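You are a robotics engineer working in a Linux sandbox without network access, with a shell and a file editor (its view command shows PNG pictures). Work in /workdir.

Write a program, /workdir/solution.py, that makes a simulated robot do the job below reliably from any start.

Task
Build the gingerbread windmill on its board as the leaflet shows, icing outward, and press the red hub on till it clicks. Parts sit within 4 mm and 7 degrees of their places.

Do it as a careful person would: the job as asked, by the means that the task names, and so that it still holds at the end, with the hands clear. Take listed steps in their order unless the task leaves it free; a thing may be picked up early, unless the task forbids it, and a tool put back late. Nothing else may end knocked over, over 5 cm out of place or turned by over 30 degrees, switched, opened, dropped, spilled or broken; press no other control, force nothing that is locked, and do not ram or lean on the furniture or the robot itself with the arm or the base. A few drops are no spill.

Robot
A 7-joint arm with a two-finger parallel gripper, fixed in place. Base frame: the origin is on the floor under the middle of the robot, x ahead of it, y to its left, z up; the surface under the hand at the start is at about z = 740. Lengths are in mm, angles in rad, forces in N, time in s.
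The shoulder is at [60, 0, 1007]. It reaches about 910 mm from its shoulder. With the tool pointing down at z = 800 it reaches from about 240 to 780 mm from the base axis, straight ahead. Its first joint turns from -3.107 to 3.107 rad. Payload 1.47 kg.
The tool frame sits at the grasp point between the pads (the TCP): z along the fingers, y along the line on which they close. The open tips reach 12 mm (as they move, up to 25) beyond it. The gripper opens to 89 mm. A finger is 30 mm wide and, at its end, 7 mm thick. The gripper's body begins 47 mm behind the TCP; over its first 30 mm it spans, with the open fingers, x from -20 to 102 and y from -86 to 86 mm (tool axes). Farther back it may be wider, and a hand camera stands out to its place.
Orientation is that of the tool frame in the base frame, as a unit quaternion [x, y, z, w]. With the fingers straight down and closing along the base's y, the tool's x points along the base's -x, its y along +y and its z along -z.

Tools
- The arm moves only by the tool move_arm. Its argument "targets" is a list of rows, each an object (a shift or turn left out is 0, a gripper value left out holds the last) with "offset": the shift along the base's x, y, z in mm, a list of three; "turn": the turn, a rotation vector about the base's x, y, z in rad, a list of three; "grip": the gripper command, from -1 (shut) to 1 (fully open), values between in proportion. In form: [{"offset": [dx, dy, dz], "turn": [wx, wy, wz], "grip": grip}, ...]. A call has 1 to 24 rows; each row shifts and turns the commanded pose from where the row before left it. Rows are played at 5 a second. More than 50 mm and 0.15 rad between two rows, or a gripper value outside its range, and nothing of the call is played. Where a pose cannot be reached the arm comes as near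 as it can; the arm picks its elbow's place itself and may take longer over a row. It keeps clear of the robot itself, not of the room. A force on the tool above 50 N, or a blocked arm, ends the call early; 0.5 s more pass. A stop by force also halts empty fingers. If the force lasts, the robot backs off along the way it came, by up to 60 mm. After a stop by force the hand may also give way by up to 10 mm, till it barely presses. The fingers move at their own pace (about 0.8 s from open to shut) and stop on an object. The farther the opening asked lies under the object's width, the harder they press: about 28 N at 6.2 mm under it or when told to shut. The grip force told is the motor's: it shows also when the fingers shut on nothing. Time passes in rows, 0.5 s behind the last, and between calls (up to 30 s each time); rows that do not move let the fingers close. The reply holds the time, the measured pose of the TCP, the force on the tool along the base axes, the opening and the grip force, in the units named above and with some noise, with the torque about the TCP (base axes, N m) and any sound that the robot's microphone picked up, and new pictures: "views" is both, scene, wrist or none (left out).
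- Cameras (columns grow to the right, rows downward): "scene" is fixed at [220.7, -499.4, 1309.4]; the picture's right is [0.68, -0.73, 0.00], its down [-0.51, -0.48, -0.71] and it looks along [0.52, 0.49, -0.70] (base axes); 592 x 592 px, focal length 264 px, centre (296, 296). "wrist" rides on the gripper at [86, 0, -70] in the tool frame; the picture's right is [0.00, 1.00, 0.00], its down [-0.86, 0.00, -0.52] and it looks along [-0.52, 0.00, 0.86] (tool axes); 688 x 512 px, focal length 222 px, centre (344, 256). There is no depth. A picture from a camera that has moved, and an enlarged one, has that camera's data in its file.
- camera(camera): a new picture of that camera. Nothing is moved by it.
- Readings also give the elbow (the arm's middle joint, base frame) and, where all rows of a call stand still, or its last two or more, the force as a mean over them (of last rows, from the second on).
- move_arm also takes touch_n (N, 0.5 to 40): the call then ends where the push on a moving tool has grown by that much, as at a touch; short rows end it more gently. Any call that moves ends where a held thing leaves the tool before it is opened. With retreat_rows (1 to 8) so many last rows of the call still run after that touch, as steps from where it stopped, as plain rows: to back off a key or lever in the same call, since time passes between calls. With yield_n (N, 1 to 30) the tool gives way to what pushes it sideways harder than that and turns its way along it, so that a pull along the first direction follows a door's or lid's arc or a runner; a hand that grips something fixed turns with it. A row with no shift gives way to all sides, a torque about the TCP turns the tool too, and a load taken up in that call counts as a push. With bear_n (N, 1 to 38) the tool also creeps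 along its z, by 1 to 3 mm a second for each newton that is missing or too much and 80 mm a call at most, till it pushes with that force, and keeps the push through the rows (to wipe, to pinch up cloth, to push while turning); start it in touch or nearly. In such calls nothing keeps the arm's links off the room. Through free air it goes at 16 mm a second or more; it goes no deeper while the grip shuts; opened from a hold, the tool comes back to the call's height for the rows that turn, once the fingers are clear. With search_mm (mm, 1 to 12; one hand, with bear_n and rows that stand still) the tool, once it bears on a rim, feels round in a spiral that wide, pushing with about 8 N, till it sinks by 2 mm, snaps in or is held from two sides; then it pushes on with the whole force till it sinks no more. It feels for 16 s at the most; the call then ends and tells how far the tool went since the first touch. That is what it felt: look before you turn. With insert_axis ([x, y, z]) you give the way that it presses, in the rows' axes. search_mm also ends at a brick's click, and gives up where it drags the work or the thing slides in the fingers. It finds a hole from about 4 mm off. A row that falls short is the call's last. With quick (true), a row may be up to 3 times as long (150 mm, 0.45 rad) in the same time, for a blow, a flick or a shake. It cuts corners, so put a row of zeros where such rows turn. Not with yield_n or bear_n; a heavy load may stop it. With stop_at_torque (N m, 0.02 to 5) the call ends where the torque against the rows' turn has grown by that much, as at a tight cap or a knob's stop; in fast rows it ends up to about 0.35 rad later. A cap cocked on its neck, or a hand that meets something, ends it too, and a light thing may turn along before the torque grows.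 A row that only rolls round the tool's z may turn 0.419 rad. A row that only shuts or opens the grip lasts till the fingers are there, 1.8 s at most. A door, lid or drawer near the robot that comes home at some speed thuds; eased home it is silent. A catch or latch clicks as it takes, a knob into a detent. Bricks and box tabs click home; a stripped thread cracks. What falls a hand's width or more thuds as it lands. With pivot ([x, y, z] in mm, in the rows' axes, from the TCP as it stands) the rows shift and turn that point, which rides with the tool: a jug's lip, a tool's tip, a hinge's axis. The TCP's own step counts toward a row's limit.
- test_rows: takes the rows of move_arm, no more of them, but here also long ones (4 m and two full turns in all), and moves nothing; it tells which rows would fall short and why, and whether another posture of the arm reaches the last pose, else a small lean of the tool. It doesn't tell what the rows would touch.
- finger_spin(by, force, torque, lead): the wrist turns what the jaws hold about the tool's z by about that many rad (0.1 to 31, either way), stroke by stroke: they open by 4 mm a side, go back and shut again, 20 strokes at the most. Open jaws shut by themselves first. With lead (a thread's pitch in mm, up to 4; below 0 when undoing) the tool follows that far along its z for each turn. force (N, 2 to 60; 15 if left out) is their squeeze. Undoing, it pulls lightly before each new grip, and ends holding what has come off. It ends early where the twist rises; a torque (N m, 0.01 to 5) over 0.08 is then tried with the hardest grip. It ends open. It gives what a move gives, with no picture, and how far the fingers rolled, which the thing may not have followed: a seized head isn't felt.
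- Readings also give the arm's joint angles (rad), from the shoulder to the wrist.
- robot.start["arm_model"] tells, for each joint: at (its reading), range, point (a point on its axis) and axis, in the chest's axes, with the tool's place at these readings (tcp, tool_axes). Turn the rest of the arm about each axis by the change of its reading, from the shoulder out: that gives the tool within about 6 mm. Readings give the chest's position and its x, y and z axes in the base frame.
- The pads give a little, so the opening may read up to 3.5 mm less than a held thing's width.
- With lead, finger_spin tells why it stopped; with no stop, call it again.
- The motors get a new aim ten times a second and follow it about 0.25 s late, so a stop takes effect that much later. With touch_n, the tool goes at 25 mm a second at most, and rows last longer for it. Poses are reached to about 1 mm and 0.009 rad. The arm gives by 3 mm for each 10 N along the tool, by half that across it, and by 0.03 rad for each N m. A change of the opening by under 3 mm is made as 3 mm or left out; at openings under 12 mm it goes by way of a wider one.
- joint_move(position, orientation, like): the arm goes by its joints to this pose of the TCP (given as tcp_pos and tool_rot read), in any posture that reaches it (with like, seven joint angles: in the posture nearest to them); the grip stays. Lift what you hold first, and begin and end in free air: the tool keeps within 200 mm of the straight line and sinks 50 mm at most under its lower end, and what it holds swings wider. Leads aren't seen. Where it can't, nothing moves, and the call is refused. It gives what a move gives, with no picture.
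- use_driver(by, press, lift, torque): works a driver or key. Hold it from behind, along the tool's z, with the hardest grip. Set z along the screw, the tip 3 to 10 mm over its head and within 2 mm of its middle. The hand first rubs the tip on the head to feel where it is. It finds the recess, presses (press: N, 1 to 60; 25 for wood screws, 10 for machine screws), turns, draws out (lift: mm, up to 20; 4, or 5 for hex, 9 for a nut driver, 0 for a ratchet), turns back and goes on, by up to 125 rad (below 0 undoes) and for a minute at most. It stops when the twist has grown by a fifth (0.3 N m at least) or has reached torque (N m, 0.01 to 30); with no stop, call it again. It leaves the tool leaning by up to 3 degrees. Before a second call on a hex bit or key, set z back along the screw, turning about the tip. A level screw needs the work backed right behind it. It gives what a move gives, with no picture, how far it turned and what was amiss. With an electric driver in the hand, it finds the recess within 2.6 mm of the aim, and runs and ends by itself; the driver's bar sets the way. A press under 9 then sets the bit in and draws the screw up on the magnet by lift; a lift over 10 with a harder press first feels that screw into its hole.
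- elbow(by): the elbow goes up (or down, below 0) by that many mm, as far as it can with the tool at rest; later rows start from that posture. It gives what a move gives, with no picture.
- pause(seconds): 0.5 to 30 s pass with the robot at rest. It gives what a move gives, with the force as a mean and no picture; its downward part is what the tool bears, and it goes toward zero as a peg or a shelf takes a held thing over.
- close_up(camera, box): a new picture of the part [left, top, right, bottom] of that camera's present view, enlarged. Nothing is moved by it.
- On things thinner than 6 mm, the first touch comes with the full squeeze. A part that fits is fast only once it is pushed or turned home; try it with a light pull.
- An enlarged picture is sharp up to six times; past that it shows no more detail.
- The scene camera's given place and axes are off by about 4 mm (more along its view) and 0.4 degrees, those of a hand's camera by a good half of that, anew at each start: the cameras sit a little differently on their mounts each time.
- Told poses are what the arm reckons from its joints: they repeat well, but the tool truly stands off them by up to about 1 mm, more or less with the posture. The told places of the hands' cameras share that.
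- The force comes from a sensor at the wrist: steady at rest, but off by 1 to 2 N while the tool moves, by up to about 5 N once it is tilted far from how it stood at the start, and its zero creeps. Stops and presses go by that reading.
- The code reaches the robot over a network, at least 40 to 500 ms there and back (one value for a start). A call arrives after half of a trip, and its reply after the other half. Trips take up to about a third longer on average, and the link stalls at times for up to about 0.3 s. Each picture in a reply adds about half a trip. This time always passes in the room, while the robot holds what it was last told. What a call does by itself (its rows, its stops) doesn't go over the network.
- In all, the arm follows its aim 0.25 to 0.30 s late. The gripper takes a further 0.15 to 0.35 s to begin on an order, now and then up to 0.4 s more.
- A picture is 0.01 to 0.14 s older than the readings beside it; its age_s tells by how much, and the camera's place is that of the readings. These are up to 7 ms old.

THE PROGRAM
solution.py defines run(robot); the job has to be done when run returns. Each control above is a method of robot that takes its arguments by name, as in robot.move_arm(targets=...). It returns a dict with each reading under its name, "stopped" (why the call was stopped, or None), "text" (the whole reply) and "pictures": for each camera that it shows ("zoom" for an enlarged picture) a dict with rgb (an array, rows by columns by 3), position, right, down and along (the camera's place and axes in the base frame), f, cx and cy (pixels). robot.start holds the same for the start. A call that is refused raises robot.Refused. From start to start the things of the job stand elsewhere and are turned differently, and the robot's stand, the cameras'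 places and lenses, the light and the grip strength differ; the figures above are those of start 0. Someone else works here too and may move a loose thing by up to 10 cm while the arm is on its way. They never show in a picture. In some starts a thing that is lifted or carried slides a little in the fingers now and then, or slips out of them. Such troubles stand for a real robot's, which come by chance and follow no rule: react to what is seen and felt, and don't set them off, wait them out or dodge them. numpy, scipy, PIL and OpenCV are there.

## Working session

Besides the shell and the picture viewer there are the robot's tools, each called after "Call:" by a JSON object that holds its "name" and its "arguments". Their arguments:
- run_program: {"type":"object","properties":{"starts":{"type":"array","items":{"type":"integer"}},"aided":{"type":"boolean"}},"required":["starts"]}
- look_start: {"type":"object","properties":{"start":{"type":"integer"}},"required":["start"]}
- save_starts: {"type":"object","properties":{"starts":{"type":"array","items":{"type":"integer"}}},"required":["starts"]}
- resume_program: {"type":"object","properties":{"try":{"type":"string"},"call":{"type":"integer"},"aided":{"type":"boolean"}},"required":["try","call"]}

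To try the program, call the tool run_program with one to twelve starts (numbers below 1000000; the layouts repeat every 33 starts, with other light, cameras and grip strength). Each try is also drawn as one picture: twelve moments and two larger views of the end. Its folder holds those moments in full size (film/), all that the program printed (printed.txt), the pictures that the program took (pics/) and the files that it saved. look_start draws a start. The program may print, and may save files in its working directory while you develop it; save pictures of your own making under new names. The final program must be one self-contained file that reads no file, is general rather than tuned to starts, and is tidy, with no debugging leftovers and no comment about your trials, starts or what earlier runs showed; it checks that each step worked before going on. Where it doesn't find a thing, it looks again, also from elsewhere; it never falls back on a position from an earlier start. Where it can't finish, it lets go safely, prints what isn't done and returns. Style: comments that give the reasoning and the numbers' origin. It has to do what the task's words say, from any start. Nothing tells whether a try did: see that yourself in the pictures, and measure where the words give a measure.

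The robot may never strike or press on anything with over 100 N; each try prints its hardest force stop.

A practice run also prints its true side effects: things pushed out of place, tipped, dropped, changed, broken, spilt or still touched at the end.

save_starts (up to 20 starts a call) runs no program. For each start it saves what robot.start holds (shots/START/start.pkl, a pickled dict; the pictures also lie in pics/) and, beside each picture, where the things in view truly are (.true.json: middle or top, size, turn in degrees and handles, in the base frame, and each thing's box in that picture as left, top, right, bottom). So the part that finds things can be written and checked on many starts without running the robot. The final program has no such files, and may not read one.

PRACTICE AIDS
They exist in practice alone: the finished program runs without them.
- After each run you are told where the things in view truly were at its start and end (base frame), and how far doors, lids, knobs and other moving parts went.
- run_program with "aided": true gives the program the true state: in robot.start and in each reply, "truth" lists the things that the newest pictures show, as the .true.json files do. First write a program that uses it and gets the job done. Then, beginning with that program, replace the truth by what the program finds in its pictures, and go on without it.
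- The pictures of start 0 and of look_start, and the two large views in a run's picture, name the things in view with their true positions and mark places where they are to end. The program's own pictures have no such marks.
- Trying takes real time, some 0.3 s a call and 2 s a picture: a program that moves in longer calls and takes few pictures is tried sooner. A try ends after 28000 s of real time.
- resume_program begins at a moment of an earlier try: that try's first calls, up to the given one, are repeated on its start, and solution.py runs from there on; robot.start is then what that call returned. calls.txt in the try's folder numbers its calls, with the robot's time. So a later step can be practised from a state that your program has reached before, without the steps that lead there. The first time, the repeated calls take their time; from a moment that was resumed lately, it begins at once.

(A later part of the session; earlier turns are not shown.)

```bash
cd /workdir; cat src/l_job.py | sed -n 261,510p; cat src/m_run.py src/k_seats.py
```

```text
        rig, part = self.rig, self.rig.held
        over = shifted(rig.tool, self.seat_pose(seat)[:3, 3] - part.at(rig.tool)[:3, 3])
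        tools = np.array([shifted(over, EZ * lift + rig.inward(over) * near) @ pose(turn=over[2, :3] * turn * DEG)
                          for lift, near in ((70, 0), (130, 0), (200, 0), (130, 100), (200, 200))
                          for turn in (0, 30, -30, 60, -60, 90, -90)])
        q, strain = rig.arm.postures(tools)
        shown = np.array([rig.shown(T, p) if np.isfinite(s) and rig.free([T], 25) else 0
                          for T, p, s in zip(tools, q, strain)])
        rig.visit(tools[[k for k in np.argsort(-shown) if shown[k] > 0.6 * shown.max()]], 25)
        if not self.observe(seat, part, bold=True) and rig.grip < 0.6:
            raise Dropped(f"the {rig.let_go().name} is no longer in the fingers")

    def advance(self, goal, way, start):
        """Bring the held part along a way to a goal, from `start` mm before it. Tells how far it falls short.

        A push from above is borne by the board; one from the side tips the house at some 2 N.
        """
        rig, part = self.rig, self.rig.held
        touch, end = (3, -1) if way[2] > 0.5 else (1.5, 0.3)
        ahead = part.solid.cloud @ goal[:3, :3].T @ way
        tip = part.solid.cloud[ahead < ahead.min() + 1].mean(0)
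        stages, stalled = [*np.linspace(start, 2, 2 + int(start / 20)), end], np.inf
        while stages:
            # The arm leaves small turns undone, so each stage steers the part's leading end and not the tool.
            miss = apply(goal, tip) + way * stages[0] - apply(part.at(rig.tool), tip)
            through = rig.glide((shifted(rig.tool, miss), 1.5 if stages[1:] else 0.7), touch_n=touch)
            left = (apply(part.at(rig.tool), tip) - apply(goal, tip)) @ way
            if through:
                stages.pop(0)
            elif left < 1.5 or left > stalled - 1:
                break
            else:
                stalled = left
        return left

    def insert(self, seat, grasp, stance, wary):
        """One attempt at bringing the held part into a seat. Tells whether it got there."""
        rig, part = self.rig, self.rig.held

        def check(whole=False):
            seen = self.observe(seat, part, whole=whole)
            slid = np.linalg.norm(apply(part.at(grasp.pose), part.solid.corners) - part.solid.corners, axis=1).max()
            if slid > 5 or (wary and not seen):
                raise Slid(f"the {part.name} may have slid in the fingers")

        rig.travel(shifted(stance.berth.pose, stance.berth.out) @ grasp.pose, stance.q, lambda: check(not seat.tray))
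        check()
        goal, way = self.seat_pose(seat) @ stance.berth.tag, self.way_out(seat)
        depth = np.linalg.norm(seat.out)
        before = shifted(goal, way * (depth + 6)) @ inv(part.at(np.eye(4)))
        rig.glide((before, 3))
        if self.advance(goal, way, depth + 2) < 2:
            return True
        rig.glide((shifted(before, way * (STANDOFF - 6)), 3))
        return False

    def reconsider(self, seats, grasp):
        """The first of the seats that the part can go into the way it is held now, with that grasp and a stance."""
        part = self.rig.held
        body = apply(part.at(np.eye(4)), part.solid.cloud)
        top = body[np.abs(body[:, 0]) < 20, 2].min(initial=0)
        grasp = grasp._replace(pose=inv(part.at(np.eye(4))), depth=reach_of_tips(grasp.width) - top)
        for seat in seats:
            drop = self.drop_end(seat, part)
            drop.reach([grasp])
            if drop.stance(grasp).berth:
                return seat, grasp, drop.stance(grasp)
        raise Trouble(f"the {part.name} sits too badly in the fingers to be set down")

    def put(self, seat, grasp, stance):
        """Set the held part into a seat; if it will not go in, into a rest, to be taken anew."""
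        part = self.rig.held
        for attempt in range(8):
            try:
                if attempt:
                    self.present(seat)
                    seat, grasp, stance = self.reconsider([seat] * (attempt != 4) + [*self.rests(part)], grasp)
                if self.insert(seat, grasp, stance, wary=attempt == 0):
                    break
            except Moved:
                self.survey.follow_board()
            except (NoWay, Slid) as trouble:
                print(f"Trying again: {trouble}")
        else:
            raise Trouble(f"the {part.name} does not go into any place")
        self.back_off(grasp)
        base = seat.tray or self.board
        part.place, part.parent = inv(base.at()) @ self.seat_pose(seat), base
        if seat.name != "bare spot":
            self.survey.astray.discard(part)
        if not self.observe(seat, part) or not (seat.tray or self.misfit(seat, part) < 1):
            raise Trouble(f"the {part.name} is not seen where it was set down")

    def press_hub(self):
        """The house stands loose and tips at some 2 N, so the jaws pinch hub and front gable together instead.

        The tips stop 1 mm above the axle, where the front finger still has 5 mm of the hub's face.
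        """
        rig = self.rig
        axle, hub, gable = (self.built[name] for name in ("axle", "hub", "front gable"))
        seat = SEATS["hub"]._replace(anchors=["axle", "sail"] + GABLES)

        def astride(height, side):
            front, back = apply(hub.at(), -16 * EY), apply(gable.at(), (0, HALF, RIDGE))
            ends = apply(inv(axle.at()), [front, back])[:, 1]
            across = np.cross(axle.at()[:3, 1], EZ) * side
            return frame(apply(axle.at(), EY * ends.mean()) + EZ * (height + reach_of_tips(54)), across, -EZ)

        for _ in range(4):
            rig.jaws(56 + PLAY)
            if not rig.visit([astride(45, side) for side in (1, -1)], margin=3):
                raise Trouble("the arm cannot get over the hub")
            side = min((1, -1), key=lambda s: gap(rig.tool, astride(45, s))[1])
            try:
                self.observe(seat, hub)
                rig.glide((astride(36, side), 4))
                if rig.glide((astride(6, side), 3), touch_n=3):
                    rig.jaws(0)
                rig.jaws(56 + PLAY)
                rig.glide((astride(45, side), 5))
                self.observe(seat, hub, play=1.2)
            except Moved:
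                self.survey.follow_board()
            if self.clicked():
                return
        raise Trouble("the hub has not clicked")

    def clicked(self):
        return any("snap" in sound or "click" in sound for sound in self.rig.sounds)

    # Moving the board

    def better_place(self, seat):
        """A place for the board that brings a seat in reach; at 45 mm and 15 degrees it is not yet out of place."""
        rig, board, options = self.rig, self.board, []
        now, home, others = board.place, board.place @ inv(self.slid), rig.cloud(self.survey.riders(board))
        for way, turn in itertools.product(np.arange(8) * np.pi / 4, (0, 15, -15)):
            board.place = shifted(home, 45 * level(heading(rig.inward(home)) + way)) @ pose(turn=EZ * turn * DEG)
            if all(clearance(board.solid, between(now, board.place, share), others) > 2 for share in (0.4, 0.7, 1)):
                drop = self.drop_end(seat)
                cost = plan(grasps_of(seat.kind), drop, drop).cost
                options.append((cost + 0.03 * abs(turn) - np.cos(way), board.place))
        board.place = now
        cost, place = min(options, key=lambda o: o[0], default=(np.inf, None))
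        if not np.isfinite(cost):
            raise Trouble(f"the arm cannot get at the place of the {seat.name}")
        return place

    def slide_board(self, seat):
        """Pinch the empty rails of a fence, 16.3 mm across and 7 mm high, and slide the board by them."""
        rig, board = self.rig, self.board
        step, end = inv(board.place) @ self.better_place(seat), End(rig, [Berth(0, board.place, 0 * EZ)], [board])
        way = plan([grasp for name in FENCES if name not in self.built for grasp in shallow_grasps(
            shifted(SEATS[name].pose, 7.3 * EZ), 16.3, 16.3 + PLAY, (0, 15, -15, 30, -30), 0)], end, end)
        if not way.grasp:
            raise Trouble("the fingers find no hold on the board")
        rig.jaws(way.grasp.gape)
        rig.travel(backed(board.place @ way.grasp.pose, way.grasp), way.pick.q)
        if self.survey.board_stays(rig.picture()) and self.reach_round(way.grasp, board.place @ way.grasp.pose):
            start = rig.tool
            rig.glide((board.place @ step @ inv(board.place) @ start, 2), touch_n=25)
            step = inv(board.place) @ rig.tool @ inv(start) @ board.place
            step = pose(step[:3, 3] * (1, 1, 0), turn_of(step) * EZ)
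            board.place, self.slid = board.place @ step, self.slid @ step
        self.back_off(way.grasp)
        self.survey.follow_board()

    # The whole job

    def carry(self, seats):
        """Bring one part toward one of the seats. Whatever goes wrong, the part is found again and its pose known."""
        rig = self.rig
        try:
            part, seat, way = self.choose(seats)
        except OutOfReach as trouble:
            return self.slide_board(*trouble.args)
        rested = part.at()
        try:
            self.take(part, way.grasp, way.pick)
            self.put(seat, way.grasp, way.drop)
        except Trouble as trouble:
            if rig.held:
                raise
            print(f"Trying again: {trouble}")
            if isinstance(trouble, Dropped):
                self.slips[part] += 1
                self.back_off(way.grasp)
            if isinstance(trouble, Moved):
                self.survey.follow_board()
            last, part.place, part.parent = part.at(), rested, None
            self.survey.locate(part, apply(last, part.solid.middle), [rested, last, self.seat_pose(seat)])
        for seat in seats:
            if self.misfit(seat, part) < 1:
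                self.built[seat.name] = part

    def gather_sacks(self, count):
        """The sacks stand or lie anywhere and were seen from afar at best, so each gets a close look."""
        while len(self.loose("sack")) < count:
            self.survey.add(Body("sack", SOLIDS["sack"], pose(self.board.at()[:3, 3] - 100 * EZ)))
        for sack in self.loose("sack"):
            self.survey.locate(sack, sack.at()[:3, 3])

    def build(self):
        for step in STEPS:
            for attempt in itertools.count():
                seats = [seat for seat in step if seat.name not in self.built]
                if not seats:
                    break
                if attempt == 6 * len(step):
                    raise Trouble(f"the {seats[0].name} does not stay in its place")
                if attempt == 0 and seats[0].kind == "sack":
                    self.gather_sacks(len(seats))
                self.carry(seats)
            if step[0].kind == "hub" and not self.clicked():
                self.press_hub()

    def inspect(self):
        """A last look from all sides. Tells which parts are off their places, and frees those that can be set anew."""
        rig, board, amiss = self.rig, self.board, []
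        views = self.survey.look_round(board.at()[:3, 3], 170)
        if not self.survey.board_stays(views[0]):
            self.survey.follow_board()
            views = self.survey.look_round(board.at()[:3, 3], 170)
        rig.fit(views, self.survey.riders(board), {board: spread((2, 2, 1), (0.1, 0.1, 0.5)), rig.scene: spread(1, 0.05)})
        for name, part in list(self.built.items()):
            fit = rig.fit(views, [part], {part: spread(1, 1)})
            gone = fit.length[part] > 100 and fit.support[part] < 0.3 and fit.cover[part] < 0.5
            if gone or self.misfit(SEATS[name], part) > 1:
                amiss.append(name)
                if part.name in ("stick", "point", "fence", "sack"):    # nothing rests on these
                    self.survey.locate(part, apply(part.at(), part.solid.middle), [part.at()])
                    if self.misfit(SEATS[name], part) > 1:
                        del self.built[name]
        return amiss

    def withdraw(self):
        """Lower what is still held onto a tray till it touches, let go, and take the hand up out of the way."""
        rig = self.rig
        if part := rig.held:
            middle = apply(part.at(rig.tool), part.solid.middle)
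            rig.visit([shifted(rig.tool, apply(tray.at(), (x, 0, height)) - middle)
                       for height in (150, 220) for tray in self.survey.trays for x in (-100, 0, 100)])
            rig.glide((shifted(rig.tool, -400 * EZ), 5), touch_n=2)
            rig.let_go()
            rig.jaws(rig.opening + 2 * PLAY)
        rig.follow(rig.perches(rig.tool, rig.q, rig.cloud()[::3])[1:4])


def run(robot):
    job, amiss = Job(robot), []
    try:
        job.survey.begin()
        for _ in range(3):
            job.build()
            amiss = job.inspect()
            if len(job.built) == len(SEATS):
                break
    except (Trouble, robot.Refused) as trouble:
        print(f"Giving up: {trouble}")
    try:
        job.withdraw()
    except (Trouble, robot.Refused) as trouble:
        print(f"The hand could not be taken clear: {trouble}")
    undone = [f"{name} not in its place" for name in SEATS if name in amiss or name not in job.built]
    undone += [] if job.clicked() else ["hub not clicked on"]
    print("Not done: " + ", ".join(undone) if undone else "The windmill is built, and the hub has clicked.")

# ------------------------------------------------------- what the leaflet shows

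# pose: of the part on the board (or on a tray); out: the shift that frees it; anchors: the parts that it goes onto.
Seat = collections.namedtuple("Seat", "name kind pose out anchors tray", defaults=[None])


def pair_of(kind, make, out, anchors=()):
    """The seats of a left and a right part; `make` gives the pose for the side's sign along the board's x."""
    return [Seat(f"{side} {kind}", kind, make(sign), out, [a.replace("*", side) for a in anchors])
            for side, sign in (("left", -1), ("right", 1))]


def roof_pose(sign):
    """A roof lies on the gables' 45 degree slopes, with its eave in their notches at (56.2, 98.2)."""
    return frame((sign * 56.2, 30, 98.2), sign * EY, (-sign, 0, 1)) @ pose(-HALF * EY)


WALLS, GABLES, FENCES = ["left wall", "right wall"], ["front gable", "back gable"], ["left fence", "right fence"]
STEPS = [
    pair_of("wall", lambda s: pose((34 * s, 30, 0), EZ * s * np.pi / 2), 7 * EZ),
    [Seat("front gable", "gable", pose((0, -6, 0)), 100 * EZ, WALLS),
     Seat("back gable", "gable", pose((0, 66, 0), EZ * np.pi), 100 * EZ, WALLS)],
    [Seat("axle", "axle", pose((0, -9.5, RIDGE)), -86 * EY, GABLES)],
    [Seat("sail", "sail", pose((0, -10.2 - COLLAR - HALF, RIDGE)), -(PIN - COLLAR) * EY, ["axle"])],
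    [Seat("hub", "hub", pose((0, -10.5 - STUB, RIDGE)), -(PIN - STUB) * EY, ["axle"])],
    pair_of("roof", roof_pose, 8 * EZ, GABLES),
    [Seat("stick", "stick", pose((0, 30, 158.3)), 6 * EZ, GABLES)],
    pair_of("fork", lambda s: pose((108 * s, 45, 0)), 7 * EZ),
    pair_of("point", lambda s: pose((108 * s, 45, 0), EZ * np.pi / 2), 72 * EZ, ["* fork"]),
    pair_of("fence", lambda s: pose((103 * s, -75, 0)), 7 * EZ),
    pair_of("sack", lambda s: pose((30 * s, -82, 0)), 5 * EZ)]
SEATS = {seat.name: seat for step in STEPS for seat in step}


def resting_places(packing, kind):
    """Poses in which a tray can take a part, and how high the part has to be lifted out of each."""
    if kind == "sack":      # two lanes between the grooves are bare on either tray
        return [(pose((x, y, 0)), 3) for x in (-110, 0, 110) for y in (0, 85)]
    if kind in ("axle", "stick"):
        return [(rack_pose(packing, kind), 14)] if kind in packing else []
    places = []
    for groove, way in itertools.product(sorted(set(packing) & set(GROOVES)), (0, np.pi)):
        spot, (half, height) = pose((*packing[groove], 0), EZ * way), GROOVES[groove]
        if kind == "hub":       # it lies on the edges of the two rails
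            places.append((spot @ pose(EZ * (height + np.sqrt(12 ** 2 - SLOT ** 2)), EZ * np.pi / 2) @ pose(8 * EY), 3))
        elif GROOVES[kind][1] >= height and (kind != "sail" or groove == "sail"):
            places.append((spot @ pose(EZ * RESTING.get(kind, (0,))[0]), height))
    return places


def twins(kind):
    """Turns after which a part looks the same (some of them, where it is round)."""
    flips = [np.eye(4), pose(turn=EZ * np.pi)]
    quarters = [pose(turn=EY * k * np.pi / 2) for k in range(4)]
    rolls = [pose(turn=EY * a * DEG) for a in (0, 20, -20, 40, -40)]
    return dict(fork=flips, point=flips, fence=flips, axle=quarters, hub=rolls, roof=[np.eye(4), pose(74 * EZ, EY * np.pi)],
                sail=[a @ b for a in quarters for b in flips], stick=[a @ b for a in rolls[:3] for b in flips],
                sack=[pose(turn=EZ * a * DEG) for a in range(0, 360, 30)]).get(kind, flips[:1])


def righted(kind, place, toward):
    """Of the poses in which a part looks the same, that with its z axis most upward, or else toward the robot."""
    turns = [pose(turn=EY * a * DEG) for a in range(0, 360, 5)] if AXES.get(kind) == 1 else twins(kind)
    return max((place @ turn for turn in turns), key=lambda T: T[:3, 2] @ (EZ + 0.2 * toward))


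def releases(kind):
    """Where, seen from its seat, a part may be let go, and what that costs."""
    if kind == "roof":
        # A finger is under the roof, so it is set into the notches steeper and falls the last bit.
        return [(0.6 * (a / 20) ** 2, pose((0, HALF, 2 * HALF * np.sin(a * DEG)), EX * a * DEG) @ pose(-HALF * EY))
                for a in (4, 10, 15, 20, 25, 30, 36)]
    lifts = (0, 2, 4) if kind in ("stick", "point") else (0,)
    return [(0.08 * lift, pose(EZ * lift) @ twin) for lift in lifts for twin in twins(kind)]


@functools.lru_cache(maxsize=None)
def contacts(name, anchor):
    """The points of an anchor, in its own frame, that a seated part touches or nearly so."""
    seat, other = SEATS[name], SEATS[anchor]
    part = apply(inv(other.pose) @ seat.pose, SOLIDS[seat.kind].cloud)
    points = SOLIDS[other.kind].cloud
    return points[np.argsort(cKDTree(part).query(points)[0])[:40]]
```

```bash
cd /workdir; cat src/g_rig.py src/i_grasp.py
```

```text
# ---------------------------------------------------------- moving and seeing

TABLE = 740         # height of the table's top, as given


class Trouble(Exception):
    """A step has not worked out; the message says how."""


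class Dropped(Trouble):
    """The part has left the fingers."""


class Slid(Trouble):
    """The part does not sit in the fingers as it was taken."""


class NoWay(Trouble):
    """A move cannot be made; nothing has been touched."""


class Moved(Trouble):
    """The board is not where it was."""


class OutOfReach(Trouble):
    """The hand cannot get at a seat where the board stands."""


def spread(shift, turn):
    """Six spreads, from those of the shift (mm) and of the turn (degrees)."""
    return np.r_[np.broadcast_to(shift, 3), np.broadcast_to(turn, 3) * DEG]


class Rig:
    """The robot, with what it knows of the things round it."""

    def __init__(self, robot):
        self.robot, self.arm = robot, Arm(robot.start)
        self.wrist, self.scene = (Camera(name, robot.start["pictures"][name]) for name in ("wrist", "scene"))
        self.things = []        # all that stands on the table or is held
        self.held, self.held_opening, self.sounds = None, None, []
        self.hold = Body("hold", None, np.eye(4), HAND)     # sits between the pads and carries the held part
        self.read(robot.start)

    def read(self, reply):
        self.tool = pose(reply["tcp_pos"], Rotation.from_quat(reply["tool_rot"]).as_rotvec())
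        self.q, self.opening, self.grip = np.array(reply["joint angles"]), reply["opening"], reply["finger_force"]
        self.stopped = reply["stopped"]
        self.settled = False
        self.sounds += [reply["heard"]] if reply.get("heard") else []
        if self.held and (self.opening < self.held_opening - 3 or "left the tool" in (self.stopped or "")):
            raise Dropped(f"the {self.let_go().name} slipped out of the fingers")

    def let_go(self):
        part, self.held = self.held, None
        part.place, part.parent = part.at(self.tool), None
        return part

    def inward(self, place):
        """The level way from a pose toward the robot."""
        return unit((self.arm.shoulder - place[:3, 3]) * (1, 1, 0))

    # Keeping clear

    def cloud(self, but=(), near=None, within=400):
        """Surface points of the things that stand about."""
        clouds = [np.zeros((0, 3))]
        for thing in self.things:
            if thing not in but and thing is not self.held:
                clouds.append(apply(thing.at(), thing.solid.cloud))
        points = np.vstack(clouds)
        return points if near is None else points[np.linalg.norm(points - near, axis=1) < within]

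    def hand_room(self, tool, opening, cloud, load=None, enough=25):
        """The room (counted up to `enough`) round the hand and its load, to a cloud and to the table."""
        places, halves = hand_boxes(round(opening))
        if load is not None:
            solid, place = load
            places = np.r_[places, [place @ pose(solid.middle)]]
            halves = np.r_[halves, [(solid.high - solid.low) / 2]]
        extent = np.einsum("kij,kj->ki", np.abs(places[:, :3, :3]), halves) + enough
        points = apply(inv(tool), cloud)
        points = points[np.all((points > (places[:, :3, 3] - extent).min(0))
                               & (points < (places[:, :3, 3] + extent).max(0)), 1)]
        placed = tool @ places
        lowest = np.min(placed[:, 2, 3] - np.sum(np.abs(placed[:, 2, :3]) * halves, 1))
        # Only the fingers are known to a millimetre; all else has to keep 4 mm more.
        return min(enough, lowest - TABLE, box_distance(places[:4], halves[:4], points),
                   box_distance(places[4:], halves[4:], points) - 4)

    def arm_room(self, q, cloud):
        """The same for the links from the elbow to the hand, which are some 60 mm in radius."""
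        chain = self.arm.chain(q)[:, 1:]
        line = np.linspace(chain[:, :-1], chain[:, 1:], 8).reshape(-1, 3)
        cloud = cloud[cloud[:, 2] > line[:, 2].min() - 100]
        nearest = cKDTree(cloud).query(line)[0].min() if len(cloud) else np.inf
        return min(nearest, line[:, 2].min() - TABLE) - 60

    def load(self):
        return self.held and (self.held.solid, self.held.at(np.eye(4)))

    def free(self, tools, margin):
        cloud = self.cloud()
        return all(self.hand_room(T, self.opening, cloud, self.load(), margin + 1) >= margin for T in tools)

    # Moving

    def glide(self, *legs, **options):
        """Go along straight legs (goal, mm a row). Tells whether nothing stopped the tool."""
        rows, at = [], self.tool
        for goal, pace in legs:
            shift, turn = goal[:3, 3] - at[:3, 3], turn_of(goal @ inv(at))
            count = int(np.ceil(max(np.linalg.norm(shift) / pace, np.linalg.norm(turn) / min(0.12, pace / 150), 1e-3)))
            rows += [dict(offset=(shift / count).tolist(), turn=(turn / count).tolist())] * count
            at = goal
        for first in range(0, len(rows), 24):
            self.read(self.robot.move_arm(targets=rows[first:first + 24], **options))
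            if self.stopped:
                return False
        return True

    def jaws(self, opening):
        """The opening follows the command in proportion, from 0 to 89 mm."""
        self.read(self.robot.move_arm(targets=[dict(grip=float(np.clip(opening / 44.5 - 1, -1, 1)))]))

    def perches(self, tool, q, cloud):
        """A chain of poses (with postures) that leads up and away from the things, by free straight steps."""
        def room(T):
            return self.hand_room(T, self.opening, cloud, self.load(), 40)

        chain = [(tool, q)]
        while len(chain) < 8:
            tool, q = chain[-1]
            inward, margin = self.inward(tool), min(room(tool) - 1, 8)
            ways = unit([EZ, EZ + inward, EZ - inward, EZ + np.cross(EZ, inward), EZ - np.cross(EZ, inward),
                         inward + EZ / 4, EZ + 0.4 * inward, EZ - 0.4 * inward, -tool[:3, 2]])
            goals = np.array([shifted(tool, way * 45) for way in ways])
            postures, reached = self.arm.follow(goals, np.tile(q, (len(goals), 1)))
            reached &= np.abs(postures - q).max(1) < 0.7
            worth = np.array([room(T) for T in goals]) + 25 * ways[:, 2] - 10 * self.arm.strain(postures)
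            for k in np.argsort(-worth):
                if reached[k] and all(room(between(tool, goals[k], share)) >= margin for share in (0.2, 0.45, 0.7, 1)):
                    chain.append((goals[k], postures[k]))
                    break
            else:
                break
        return chain

    def swing_is_free(self, a, b, cloud):
        """Joints that turn evenly from a to b must keep 25 mm all round; the model is good to 6 mm."""
        q = np.linspace(a, b, 2 + int(np.abs(b - a).max() / 0.05))
        tools = self.arm.forward(q)[0]
        return all(self.hand_room(T, self.opening, cloud, self.load(), 30) > 25
                   for T in tools[np.argsort(tools[:, 2, 3])]) and self.arm_room(q, cloud) > 25

    def travel(self, goal, q, look=None):
        """Go to a pose and posture: out of the near things in lines, over by the joints, in again in lines.

        `look` is called on the way in, two steps before the goal.
        """
        cloud = self.cloud()[::3]
        starts, ends = self.perches(self.tool, self.q, cloud), self.perches(goal, q, cloud)
        first = min(2, len(ends) - 1) if look else 0
        pairs = sorted(itertools.product(range(len(starts)), range(first, len(ends))), key=sum)
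        for detour, (i, j) in itertools.product((False, True), pairs):
            a, b = starts[i][1], ends[j][1]
            stops = [a, self.arm.drawn_in(a), self.arm.drawn_in(b), b] if detour else [a, b]
            if all(self.swing_is_free(*leg, cloud) for leg in zip(stops, stops[1:])):
                break
        else:
            raise NoWay("there is no free way for the arm")
        self.follow(starts[1:i + 1])
        for stop in stops[1:-1]:
            self.swing(self.arm.forward(stop[None])[0][0], stop)
        self.swing(*ends[j])
        self.follow(ends[first:j][::-1])
        if look:
            look()
        self.follow(ends[:first][::-1])

    def follow(self, perches):
        if not self.glide(*[(tool, 25) for tool, _ in perches]):
            raise Trouble(f"the arm was stopped on its way ({self.stopped})")

    def swing(self, goal, q, depth=0):
        """A move by the joints; one that strays far from the straight line is made in halves."""
        tools = self.arm.forward(np.linspace(self.q, q, 9))[0][:, :3, 3]
        stray = np.linalg.norm(tools - np.linspace(tools[0], tools[-1], 9), axis=1).max()
        try:
            if stray > 160 or tools[:, 2].min() < min(tools[0, 2], tools[-1, 2]) - 35:
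                raise self.robot.Refused("too wide a swing")
            self.read(self.robot.joint_move(position=goal[:3, 3].tolist(), like=q.tolist(),
                                            orientation=Rotation.from_matrix(goal[:3, :3]).as_quat().tolist()))
        except self.robot.Refused as refusal:
            if depth == 3:
                raise NoWay(f"the arm cannot make a move ({refusal})") from None
            half = (self.q + q) / 2
            self.swing(self.arm.forward(half[None])[0][0], half, depth + 1)
            self.swing(goal, q, depth + 1)
        if self.stopped:
            raise Trouble(f"the arm was stopped on its way ({self.stopped})")

    def visit(self, tools, margin=30):
        """Go to the best of some free poses; earlier ones are preferred. Tells whether there was one."""
        tools = np.reshape(tools, (-1, 4, 4))
        q, strain = self.arm.postures(tools)
        cost = strain + 0.03 * np.arange(len(q)) + 0.05 * np.abs(q - self.q).max(1)
        free = (k for k in np.argsort(cost)[:np.isfinite(cost).sum()]
                if self.free([tools[k]], margin) and self.arm_room(q[[k]], self.cloud()) > 30)
        for k in itertools.islice(free, 3):
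            with contextlib.suppress(NoWay):
                self.travel(tools[k], q[k])
                return True
        return False

    # Seeing

    def aimed(self, point, turn, slope, distance, bank=0):
        """The tool's pose that has the camera look at a point.

        The line of sight runs `turn` degrees off the way from the shoulder and `slope` degrees off straight
        down (at -31 the fingers hang plumb); then it is banked sideways.
        """
        ahead = level(heading(point - self.arm.shoulder) + turn * DEG)
        sight = ahead * np.sin(slope * DEG) - EZ * np.cos(slope * DEG)
        return pose(point, ahead * bank * DEG) @ frame(-sight * distance, np.cross(ahead, EZ), sight) @ inv(MOUNT)

    def picture(self, points=None, camera=None):
        """A picture, enlarged (six times at most) to as much as holds the given points."""
        if not self.settled:        # the arm creeps on for a moment after a move
            self.read(self.robot.pause(seconds=0.5))
        self.settled, camera = True, camera or self.wrist
        size = camera.size
        if points is not None:
            p = apply(inv(camera.at(self.tool)), points)
            pixels = np.clip(p[:, :2] / np.maximum(p[:, 2:], 10) * camera.f + size / 2, 0, size)
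            half = size * np.clip(np.max((np.ptp(pixels, axis=0) + 20) / size), 1 / 6, 1) / 2
            middle = np.clip((pixels.min(0) + pixels.max(0)) / 2, half, size - half)
        if points is None or half[0] > 0.45 * size[0]:
            picture = self.robot.camera(camera=camera.name)["pictures"][camera.name]
        else:
            box = np.r_[middle - half, middle + half].tolist()
            picture = self.robot.close_up(camera=camera.name, box=box)["pictures"]["zoom"]
        return self.view(picture, camera, self.tool, self.q)

    def view(self, picture, camera, tool, q):
        robot = [Body("hand", hand_solid(round(self.opening), camera is self.scene), np.eye(4), HAND)]
        if camera is self.scene:
            robot.append(Body("arm", self.arm.solid(q), np.eye(4)))
        return View(picture, camera, tool, robot)

    def shown(self, tool, q):
        """The area of the held part, in pixels, that the scene camera would see with the arm in this posture."""
        view = self.view(self.robot.start["pictures"]["scene"], self.scene, tool, q)
        return np.sum(view.render([self.held] + [t for t in self.hiding(view) if t is not self.held])[1] == 0)

    def hiding(self, view):
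        return self.things + view.robot

    def fit(self, views, seen, free, **options):
        return Fit(views, seen, free, self.hiding, **options)

# ------------------------------------------------------- choosing the grasps

# pose: the tool in the part's frame; width: of the part between the pads; gape: of the jaws as they come and go;
# depth: how far the tips pass the part's top.
Grasp = collections.namedtuple("Grasp", "cost pose width gape depth")
# A way to take a part or to set it down: the part's pose, and the shift that frees it from its rack or seat.
Berth = collections.namedtuple("Berth", "cost pose out tag", defaults=[None])
Stance = collections.namedtuple("Stance", "cost berth q")
Plan = collections.namedtuple("Plan", "cost grasp pick drop")

PLAY = 10           # the jaws stand this much wider than the part when they come and go
STANDOFF = 12       # free way left before a part or a seat, for the last look
ACROSS = pose(turn=EZ * np.pi / 2)


def pinches(solid, contact, width, plane, tilts, depths, step):
    """Grasps that close along y of `plane`, on `contact` points that lie in its x and z.

    The tool comes from above, tilted within that plane. A grasp is better the more of the contact
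    the pads cover, the shorter the lever of the part's weight, and the more upright the tool.
    """
    found = []
    palm = [a[10:] for a in hand_boxes(round(width))]
    for tilt, side in itertools.product(tilts, (1, -1)):
        base = plane @ pose(turn=EY * tilt * DEG) @ frame((0, 0, 0), side * EX, -EZ)
        across, _, along = apply(inv(base), contact).T
        body = apply(inv(base), solid.cloud[::2])
        for x, depth in itertools.product(np.arange(-90, 91, step), depths):
            strip = np.abs(across - x) < 14
            if not strip.any():
                continue
            tip = along[strip].min() + depth
            tcp = np.array([x, 0, tip - reach_of_tips(width)])
            covered = strip & (along < tip - 1)
            if covered.any() and box_distance(*palm, body - tcp) > 5:
                lever = np.linalg.norm((contact[covered].mean(0) - contact.mean(0))[:2])
                off_centre = across[covered].mean() - x
                # The camera sees the part's foot better when the tilt brings the camera down.
                cost = (0.5 * (tilt / 45) ** 2 + 0.3 * (lever / 50) ** 2 + 0.3 * (off_centre / 10) ** 2
                        + 0.004 * max(-side * tilt, 0))
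                top = body[np.abs(body[:, 0] - x) < 20, 2].min()
                found.append((covered.sum(), cost, base @ pose(tcp), tip - top))
    most = max(f[0] for f in found)
    return sorted((Grasp(cost + 1.5 * (1 - n / most) ** 2, T, width, width + PLAY, depth)
                   for n, cost, T, depth in found if n > 0.18 * most), key=lambda g: g.cost)


def face_points(solid):
    """Points all over the middle plane of a biscuit."""
    loops = [np.float32(loop[:, [0, 2]]) for loop in next(f for f in solid.faces if f[1][1] < -0.99)[0]]
    grid = patch(*np.c_[solid.low, solid.high][[0, 2]], step=2)[:, :2]
    return np.array([(x, 0, z) for x, z in grid if sum(cv2.pointPolygonTest(p, (x, z), False) > 0 for p in loops) == 1])


@functools.lru_cache(maxsize=None)
def grasps_of(kind, all_round=False):
    """Biscuits are taken by their faces, round parts across their axis: from above, or else from all other sides."""
    solid, others = SOLIDS[kind], range(75, 286, 15)
    if kind == "sack":
        return pinches(solid, np.linspace(3 * EZ, 20 * EZ, 18), 28, FLAT, others[:5] if all_round else range(0, 61, 10),
                       (7, 10, 13, 16), 5)
    if kind in ("axle", "hub", "stick"):
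        ends, width, depths = dict(axle=((-COLLAR, 0), 24, (8, 13)), hub=((-15, 0), 24, (9, 14)),
                                   stick=((-50, 50), 16, (3.5, 5, 8)))[kind]
        tilts = (-90, -70, -55, 55, 70, 90) if all_round else range(-40, 41, 10)
        return pinches(solid, np.linspace(*ends, 30)[:, None] * EY, width, ACROSS, tilts, depths, 15 if kind == "stick" else 3)
    if all_round:
        return pinches(solid, face_points(solid), 2 * HALF, FLAT, others, (14, 24), 20)
    return pinches(solid, face_points(solid), 2 * HALF, FLAT, range(-60, 61, 15), (14, 19, 24, 30), 10)


def hub_end_grasps():
    disc = patch((-12, 12), (-12, 12), step=1.5)[:, [0, 2, 1]]
    disc = disc[np.linalg.norm(disc, axis=1) < 11] - 8 * EY
    return pinches(SOLIDS["hub"], disc, 16, pose(-8 * EY), [0], (9, 10), 30)


# Where two edges of a biscuit face away from each other: their middle (x, z), their slope and how far apart they are.
# Walls and gables are too wide for the jaws, so there one finger goes into a slot.
RIMS = dict(wall=[(s * 47.6, z, 0, 14.75) for s in (1, -1) for z in (66, 84)],
            gable=[(s * 46.6, z, 0, 16.75) for s in (1, -1) for z in (16, 34)],
            roof=[(x, 37, 90, 74) for x in (-30, 0, 30)], fork=[(0, 30, 0, 54), (0, 52, 0, 40)],
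            point=[(0, 30, 0, 54), (0, 52, 0, 40)], fence=[(0, 18, 0, 66), (0, 27, 0, 66), (9, 21.5, 90, 43)],
            sail=[(r * np.sin(a * DEG), r * np.cos(a * DEG), a, 28) for a in (45, 135, 225, 315) for r in (45, 70)])


def shallow_grasps(plane, width, gape, tilts, cost):
    """Grasps that reach 6 mm under the origin of a plane; leaning pads get there with a corner only."""
    for side, tilt in itertools.product((1, -1), np.radians(tilts)):
        corner = (2 * (np.tan(tilt) - 1 / np.tan(tilt)) if tilt else 0, 0, -6)     # centres the pads' triangle
        tool = plane @ pose(corner, EY * tilt) @ frame((-15 * np.sign(tilt), 0, reach_of_tips(width)), side * EX, -EZ)
        yield Grasp(cost + 0.2 * tilt ** 2, tool, width, gape, 6 / np.cos(tilt))


def edge_grasps(kind):
    """Grasps for a biscuit that lies flat, on either face."""
    found = []
    for (x, z, slope, width), face in itertools.product(RIMS.get(kind, ()), (EY, -EY)):
        plane = pose((x, 0, z), EY * slope * DEG) @ frame(face * HALF, EZ, face)
        gape = width + (2 * (SLOT - HALF) if kind in ("wall", "gable") else PLAY)
        lever = np.linalg.norm((x, 0, z) - SOLIDS[kind].middle)
        found += shallow_grasps(plane, width, gape, (-60, -45, -30, -15, 15, 30, 45, 60), 1 + 0.3 * (lever / 50) ** 2)
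    return found


def backed(tool, grasp):
    """The tool drawn back along its fingers till they are clear of the part."""
    return tool @ pose(-EZ * (grasp.depth + STANDOFF))


class End:
    """One end of a carry. Tells how well each grasp serves there, and keeps what it has worked out."""

    def __init__(self, rig, berths, but):
        self.rig, self.berths, self.reachable, self.best = rig, berths, {}, {}
        cloud = rig.cloud(but)
        distance = np.linalg.norm(cloud - berths[0].pose[:3, 3], axis=1)
        self.coarse = cloud[::4]
        self.near = np.vstack([cloud[distance < 130], self.coarse[(distance[::4] >= 130) & (distance[::4] < 400)]])

    def reach(self, grasps):
        """Find the berths at which the arm can come, go and free the part, the easiest first."""
        grasps, arm = [g for g in grasps if id(g) not in self.reachable], self.rig.arm
        pairs = list(itertools.product(grasps, self.berths))
        if not pairs:
            return
        tools = np.array([berth.pose @ grasp.pose for grasp, berth in pairs])
        q, cost = arm.postures(tools)
        for others in ([backed(T, grasp) for T, (grasp, _) in zip(tools, pairs)],
                       [shifted(T, berth.out) for T, (_, berth) in zip(tools, pairs)]):
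            alive = np.flatnonzero(np.isfinite(cost))
            if len(alive):
                there, reached = arm.follow(np.array(others)[alive], q[alive])
                steady = reached & (np.abs(there - q[alive]).max(1) < 1)
                cost[alive] = np.where(steady, np.maximum(cost[alive], arm.strain(there)), np.inf)
        found = [Stance(c + berth.cost, berth, posture) for c, (_, berth), posture in zip(cost, pairs, q)]
        for k, grasp in enumerate(grasps):
            self.reachable[id(grasp)] = sorted(found[k * len(self.berths):][:len(self.berths)], key=lambda s: s.cost)

    def least(self, grasp):
        return self.reachable[id(grasp)][0].cost

    def stance(self, grasp):
        """The cheapest stance once tight places are paid for; it costs infinity if there is none."""
        if id(grasp) not in self.best:
            best = Stance(np.inf, None, None)
            for stance in self.reachable[id(grasp)]:
                if stance.cost >= best.cost:
                    break
                room = self.room(grasp, stance.berth)
                cost = stance.cost + 0.8 * (1 - room / 6) ** 2
                if room >= 0.7 and cost < best.cost and self.rig.arm_room(stance.q[None], self.coarse) > 12:
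                    best = stance._replace(cost=cost)
            self.best[id(grasp)] = best
        return self.best[id(grasp)]

    def serving(self, grasps):
        """Those of the grasps that can be used here, the best first."""
        self.reach(grasps)
        return sorted((g for g in grasps if self.stance(g).berth), key=lambda g: g.cost)

    def room(self, grasp, berth):
        tool, room = berth.pose @ grasp.pose, 6
        for T, opening in ([(tool, grasp.gape), (tool, grasp.width)]
                           + [(between(tool, backed(tool, grasp), s), grasp.gape) for s in (0.5, 1)]
                           + [(shifted(tool, berth.out * s), grasp.width) for s in (0.3, 0.6, 1)]):
            room = self.rig.hand_room(T, opening, self.near, enough=room)
            if room < 0.7:
                break
        return room


def plan(grasps, pick, drop):
    """The cheapest grasp that serves at both ends; the plan costs infinity if there is none."""
    best = Plan(np.inf, None, None, None)
    for first in range(0, len(grasps), 12):
        # Savings of under 0.3 are not worth a longer search.
        batch = [g for g in grasps[first:first + 12] if g.cost < best.cost - 0.3]
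        pick.reach(batch)
        drop.reach(batch)
        for grasp in batch:
            if grasp.cost + pick.least(grasp) + drop.least(grasp) < best.cost:
                if grasp.cost + pick.least(grasp) + drop.stance(grasp).cost < best.cost:
                    here, there = pick.stance(grasp), drop.stance(grasp)
                    best = min(best, Plan(grasp.cost + here.cost + there.cost, grasp, here, there), key=lambda p: p.cost)
    return best
```

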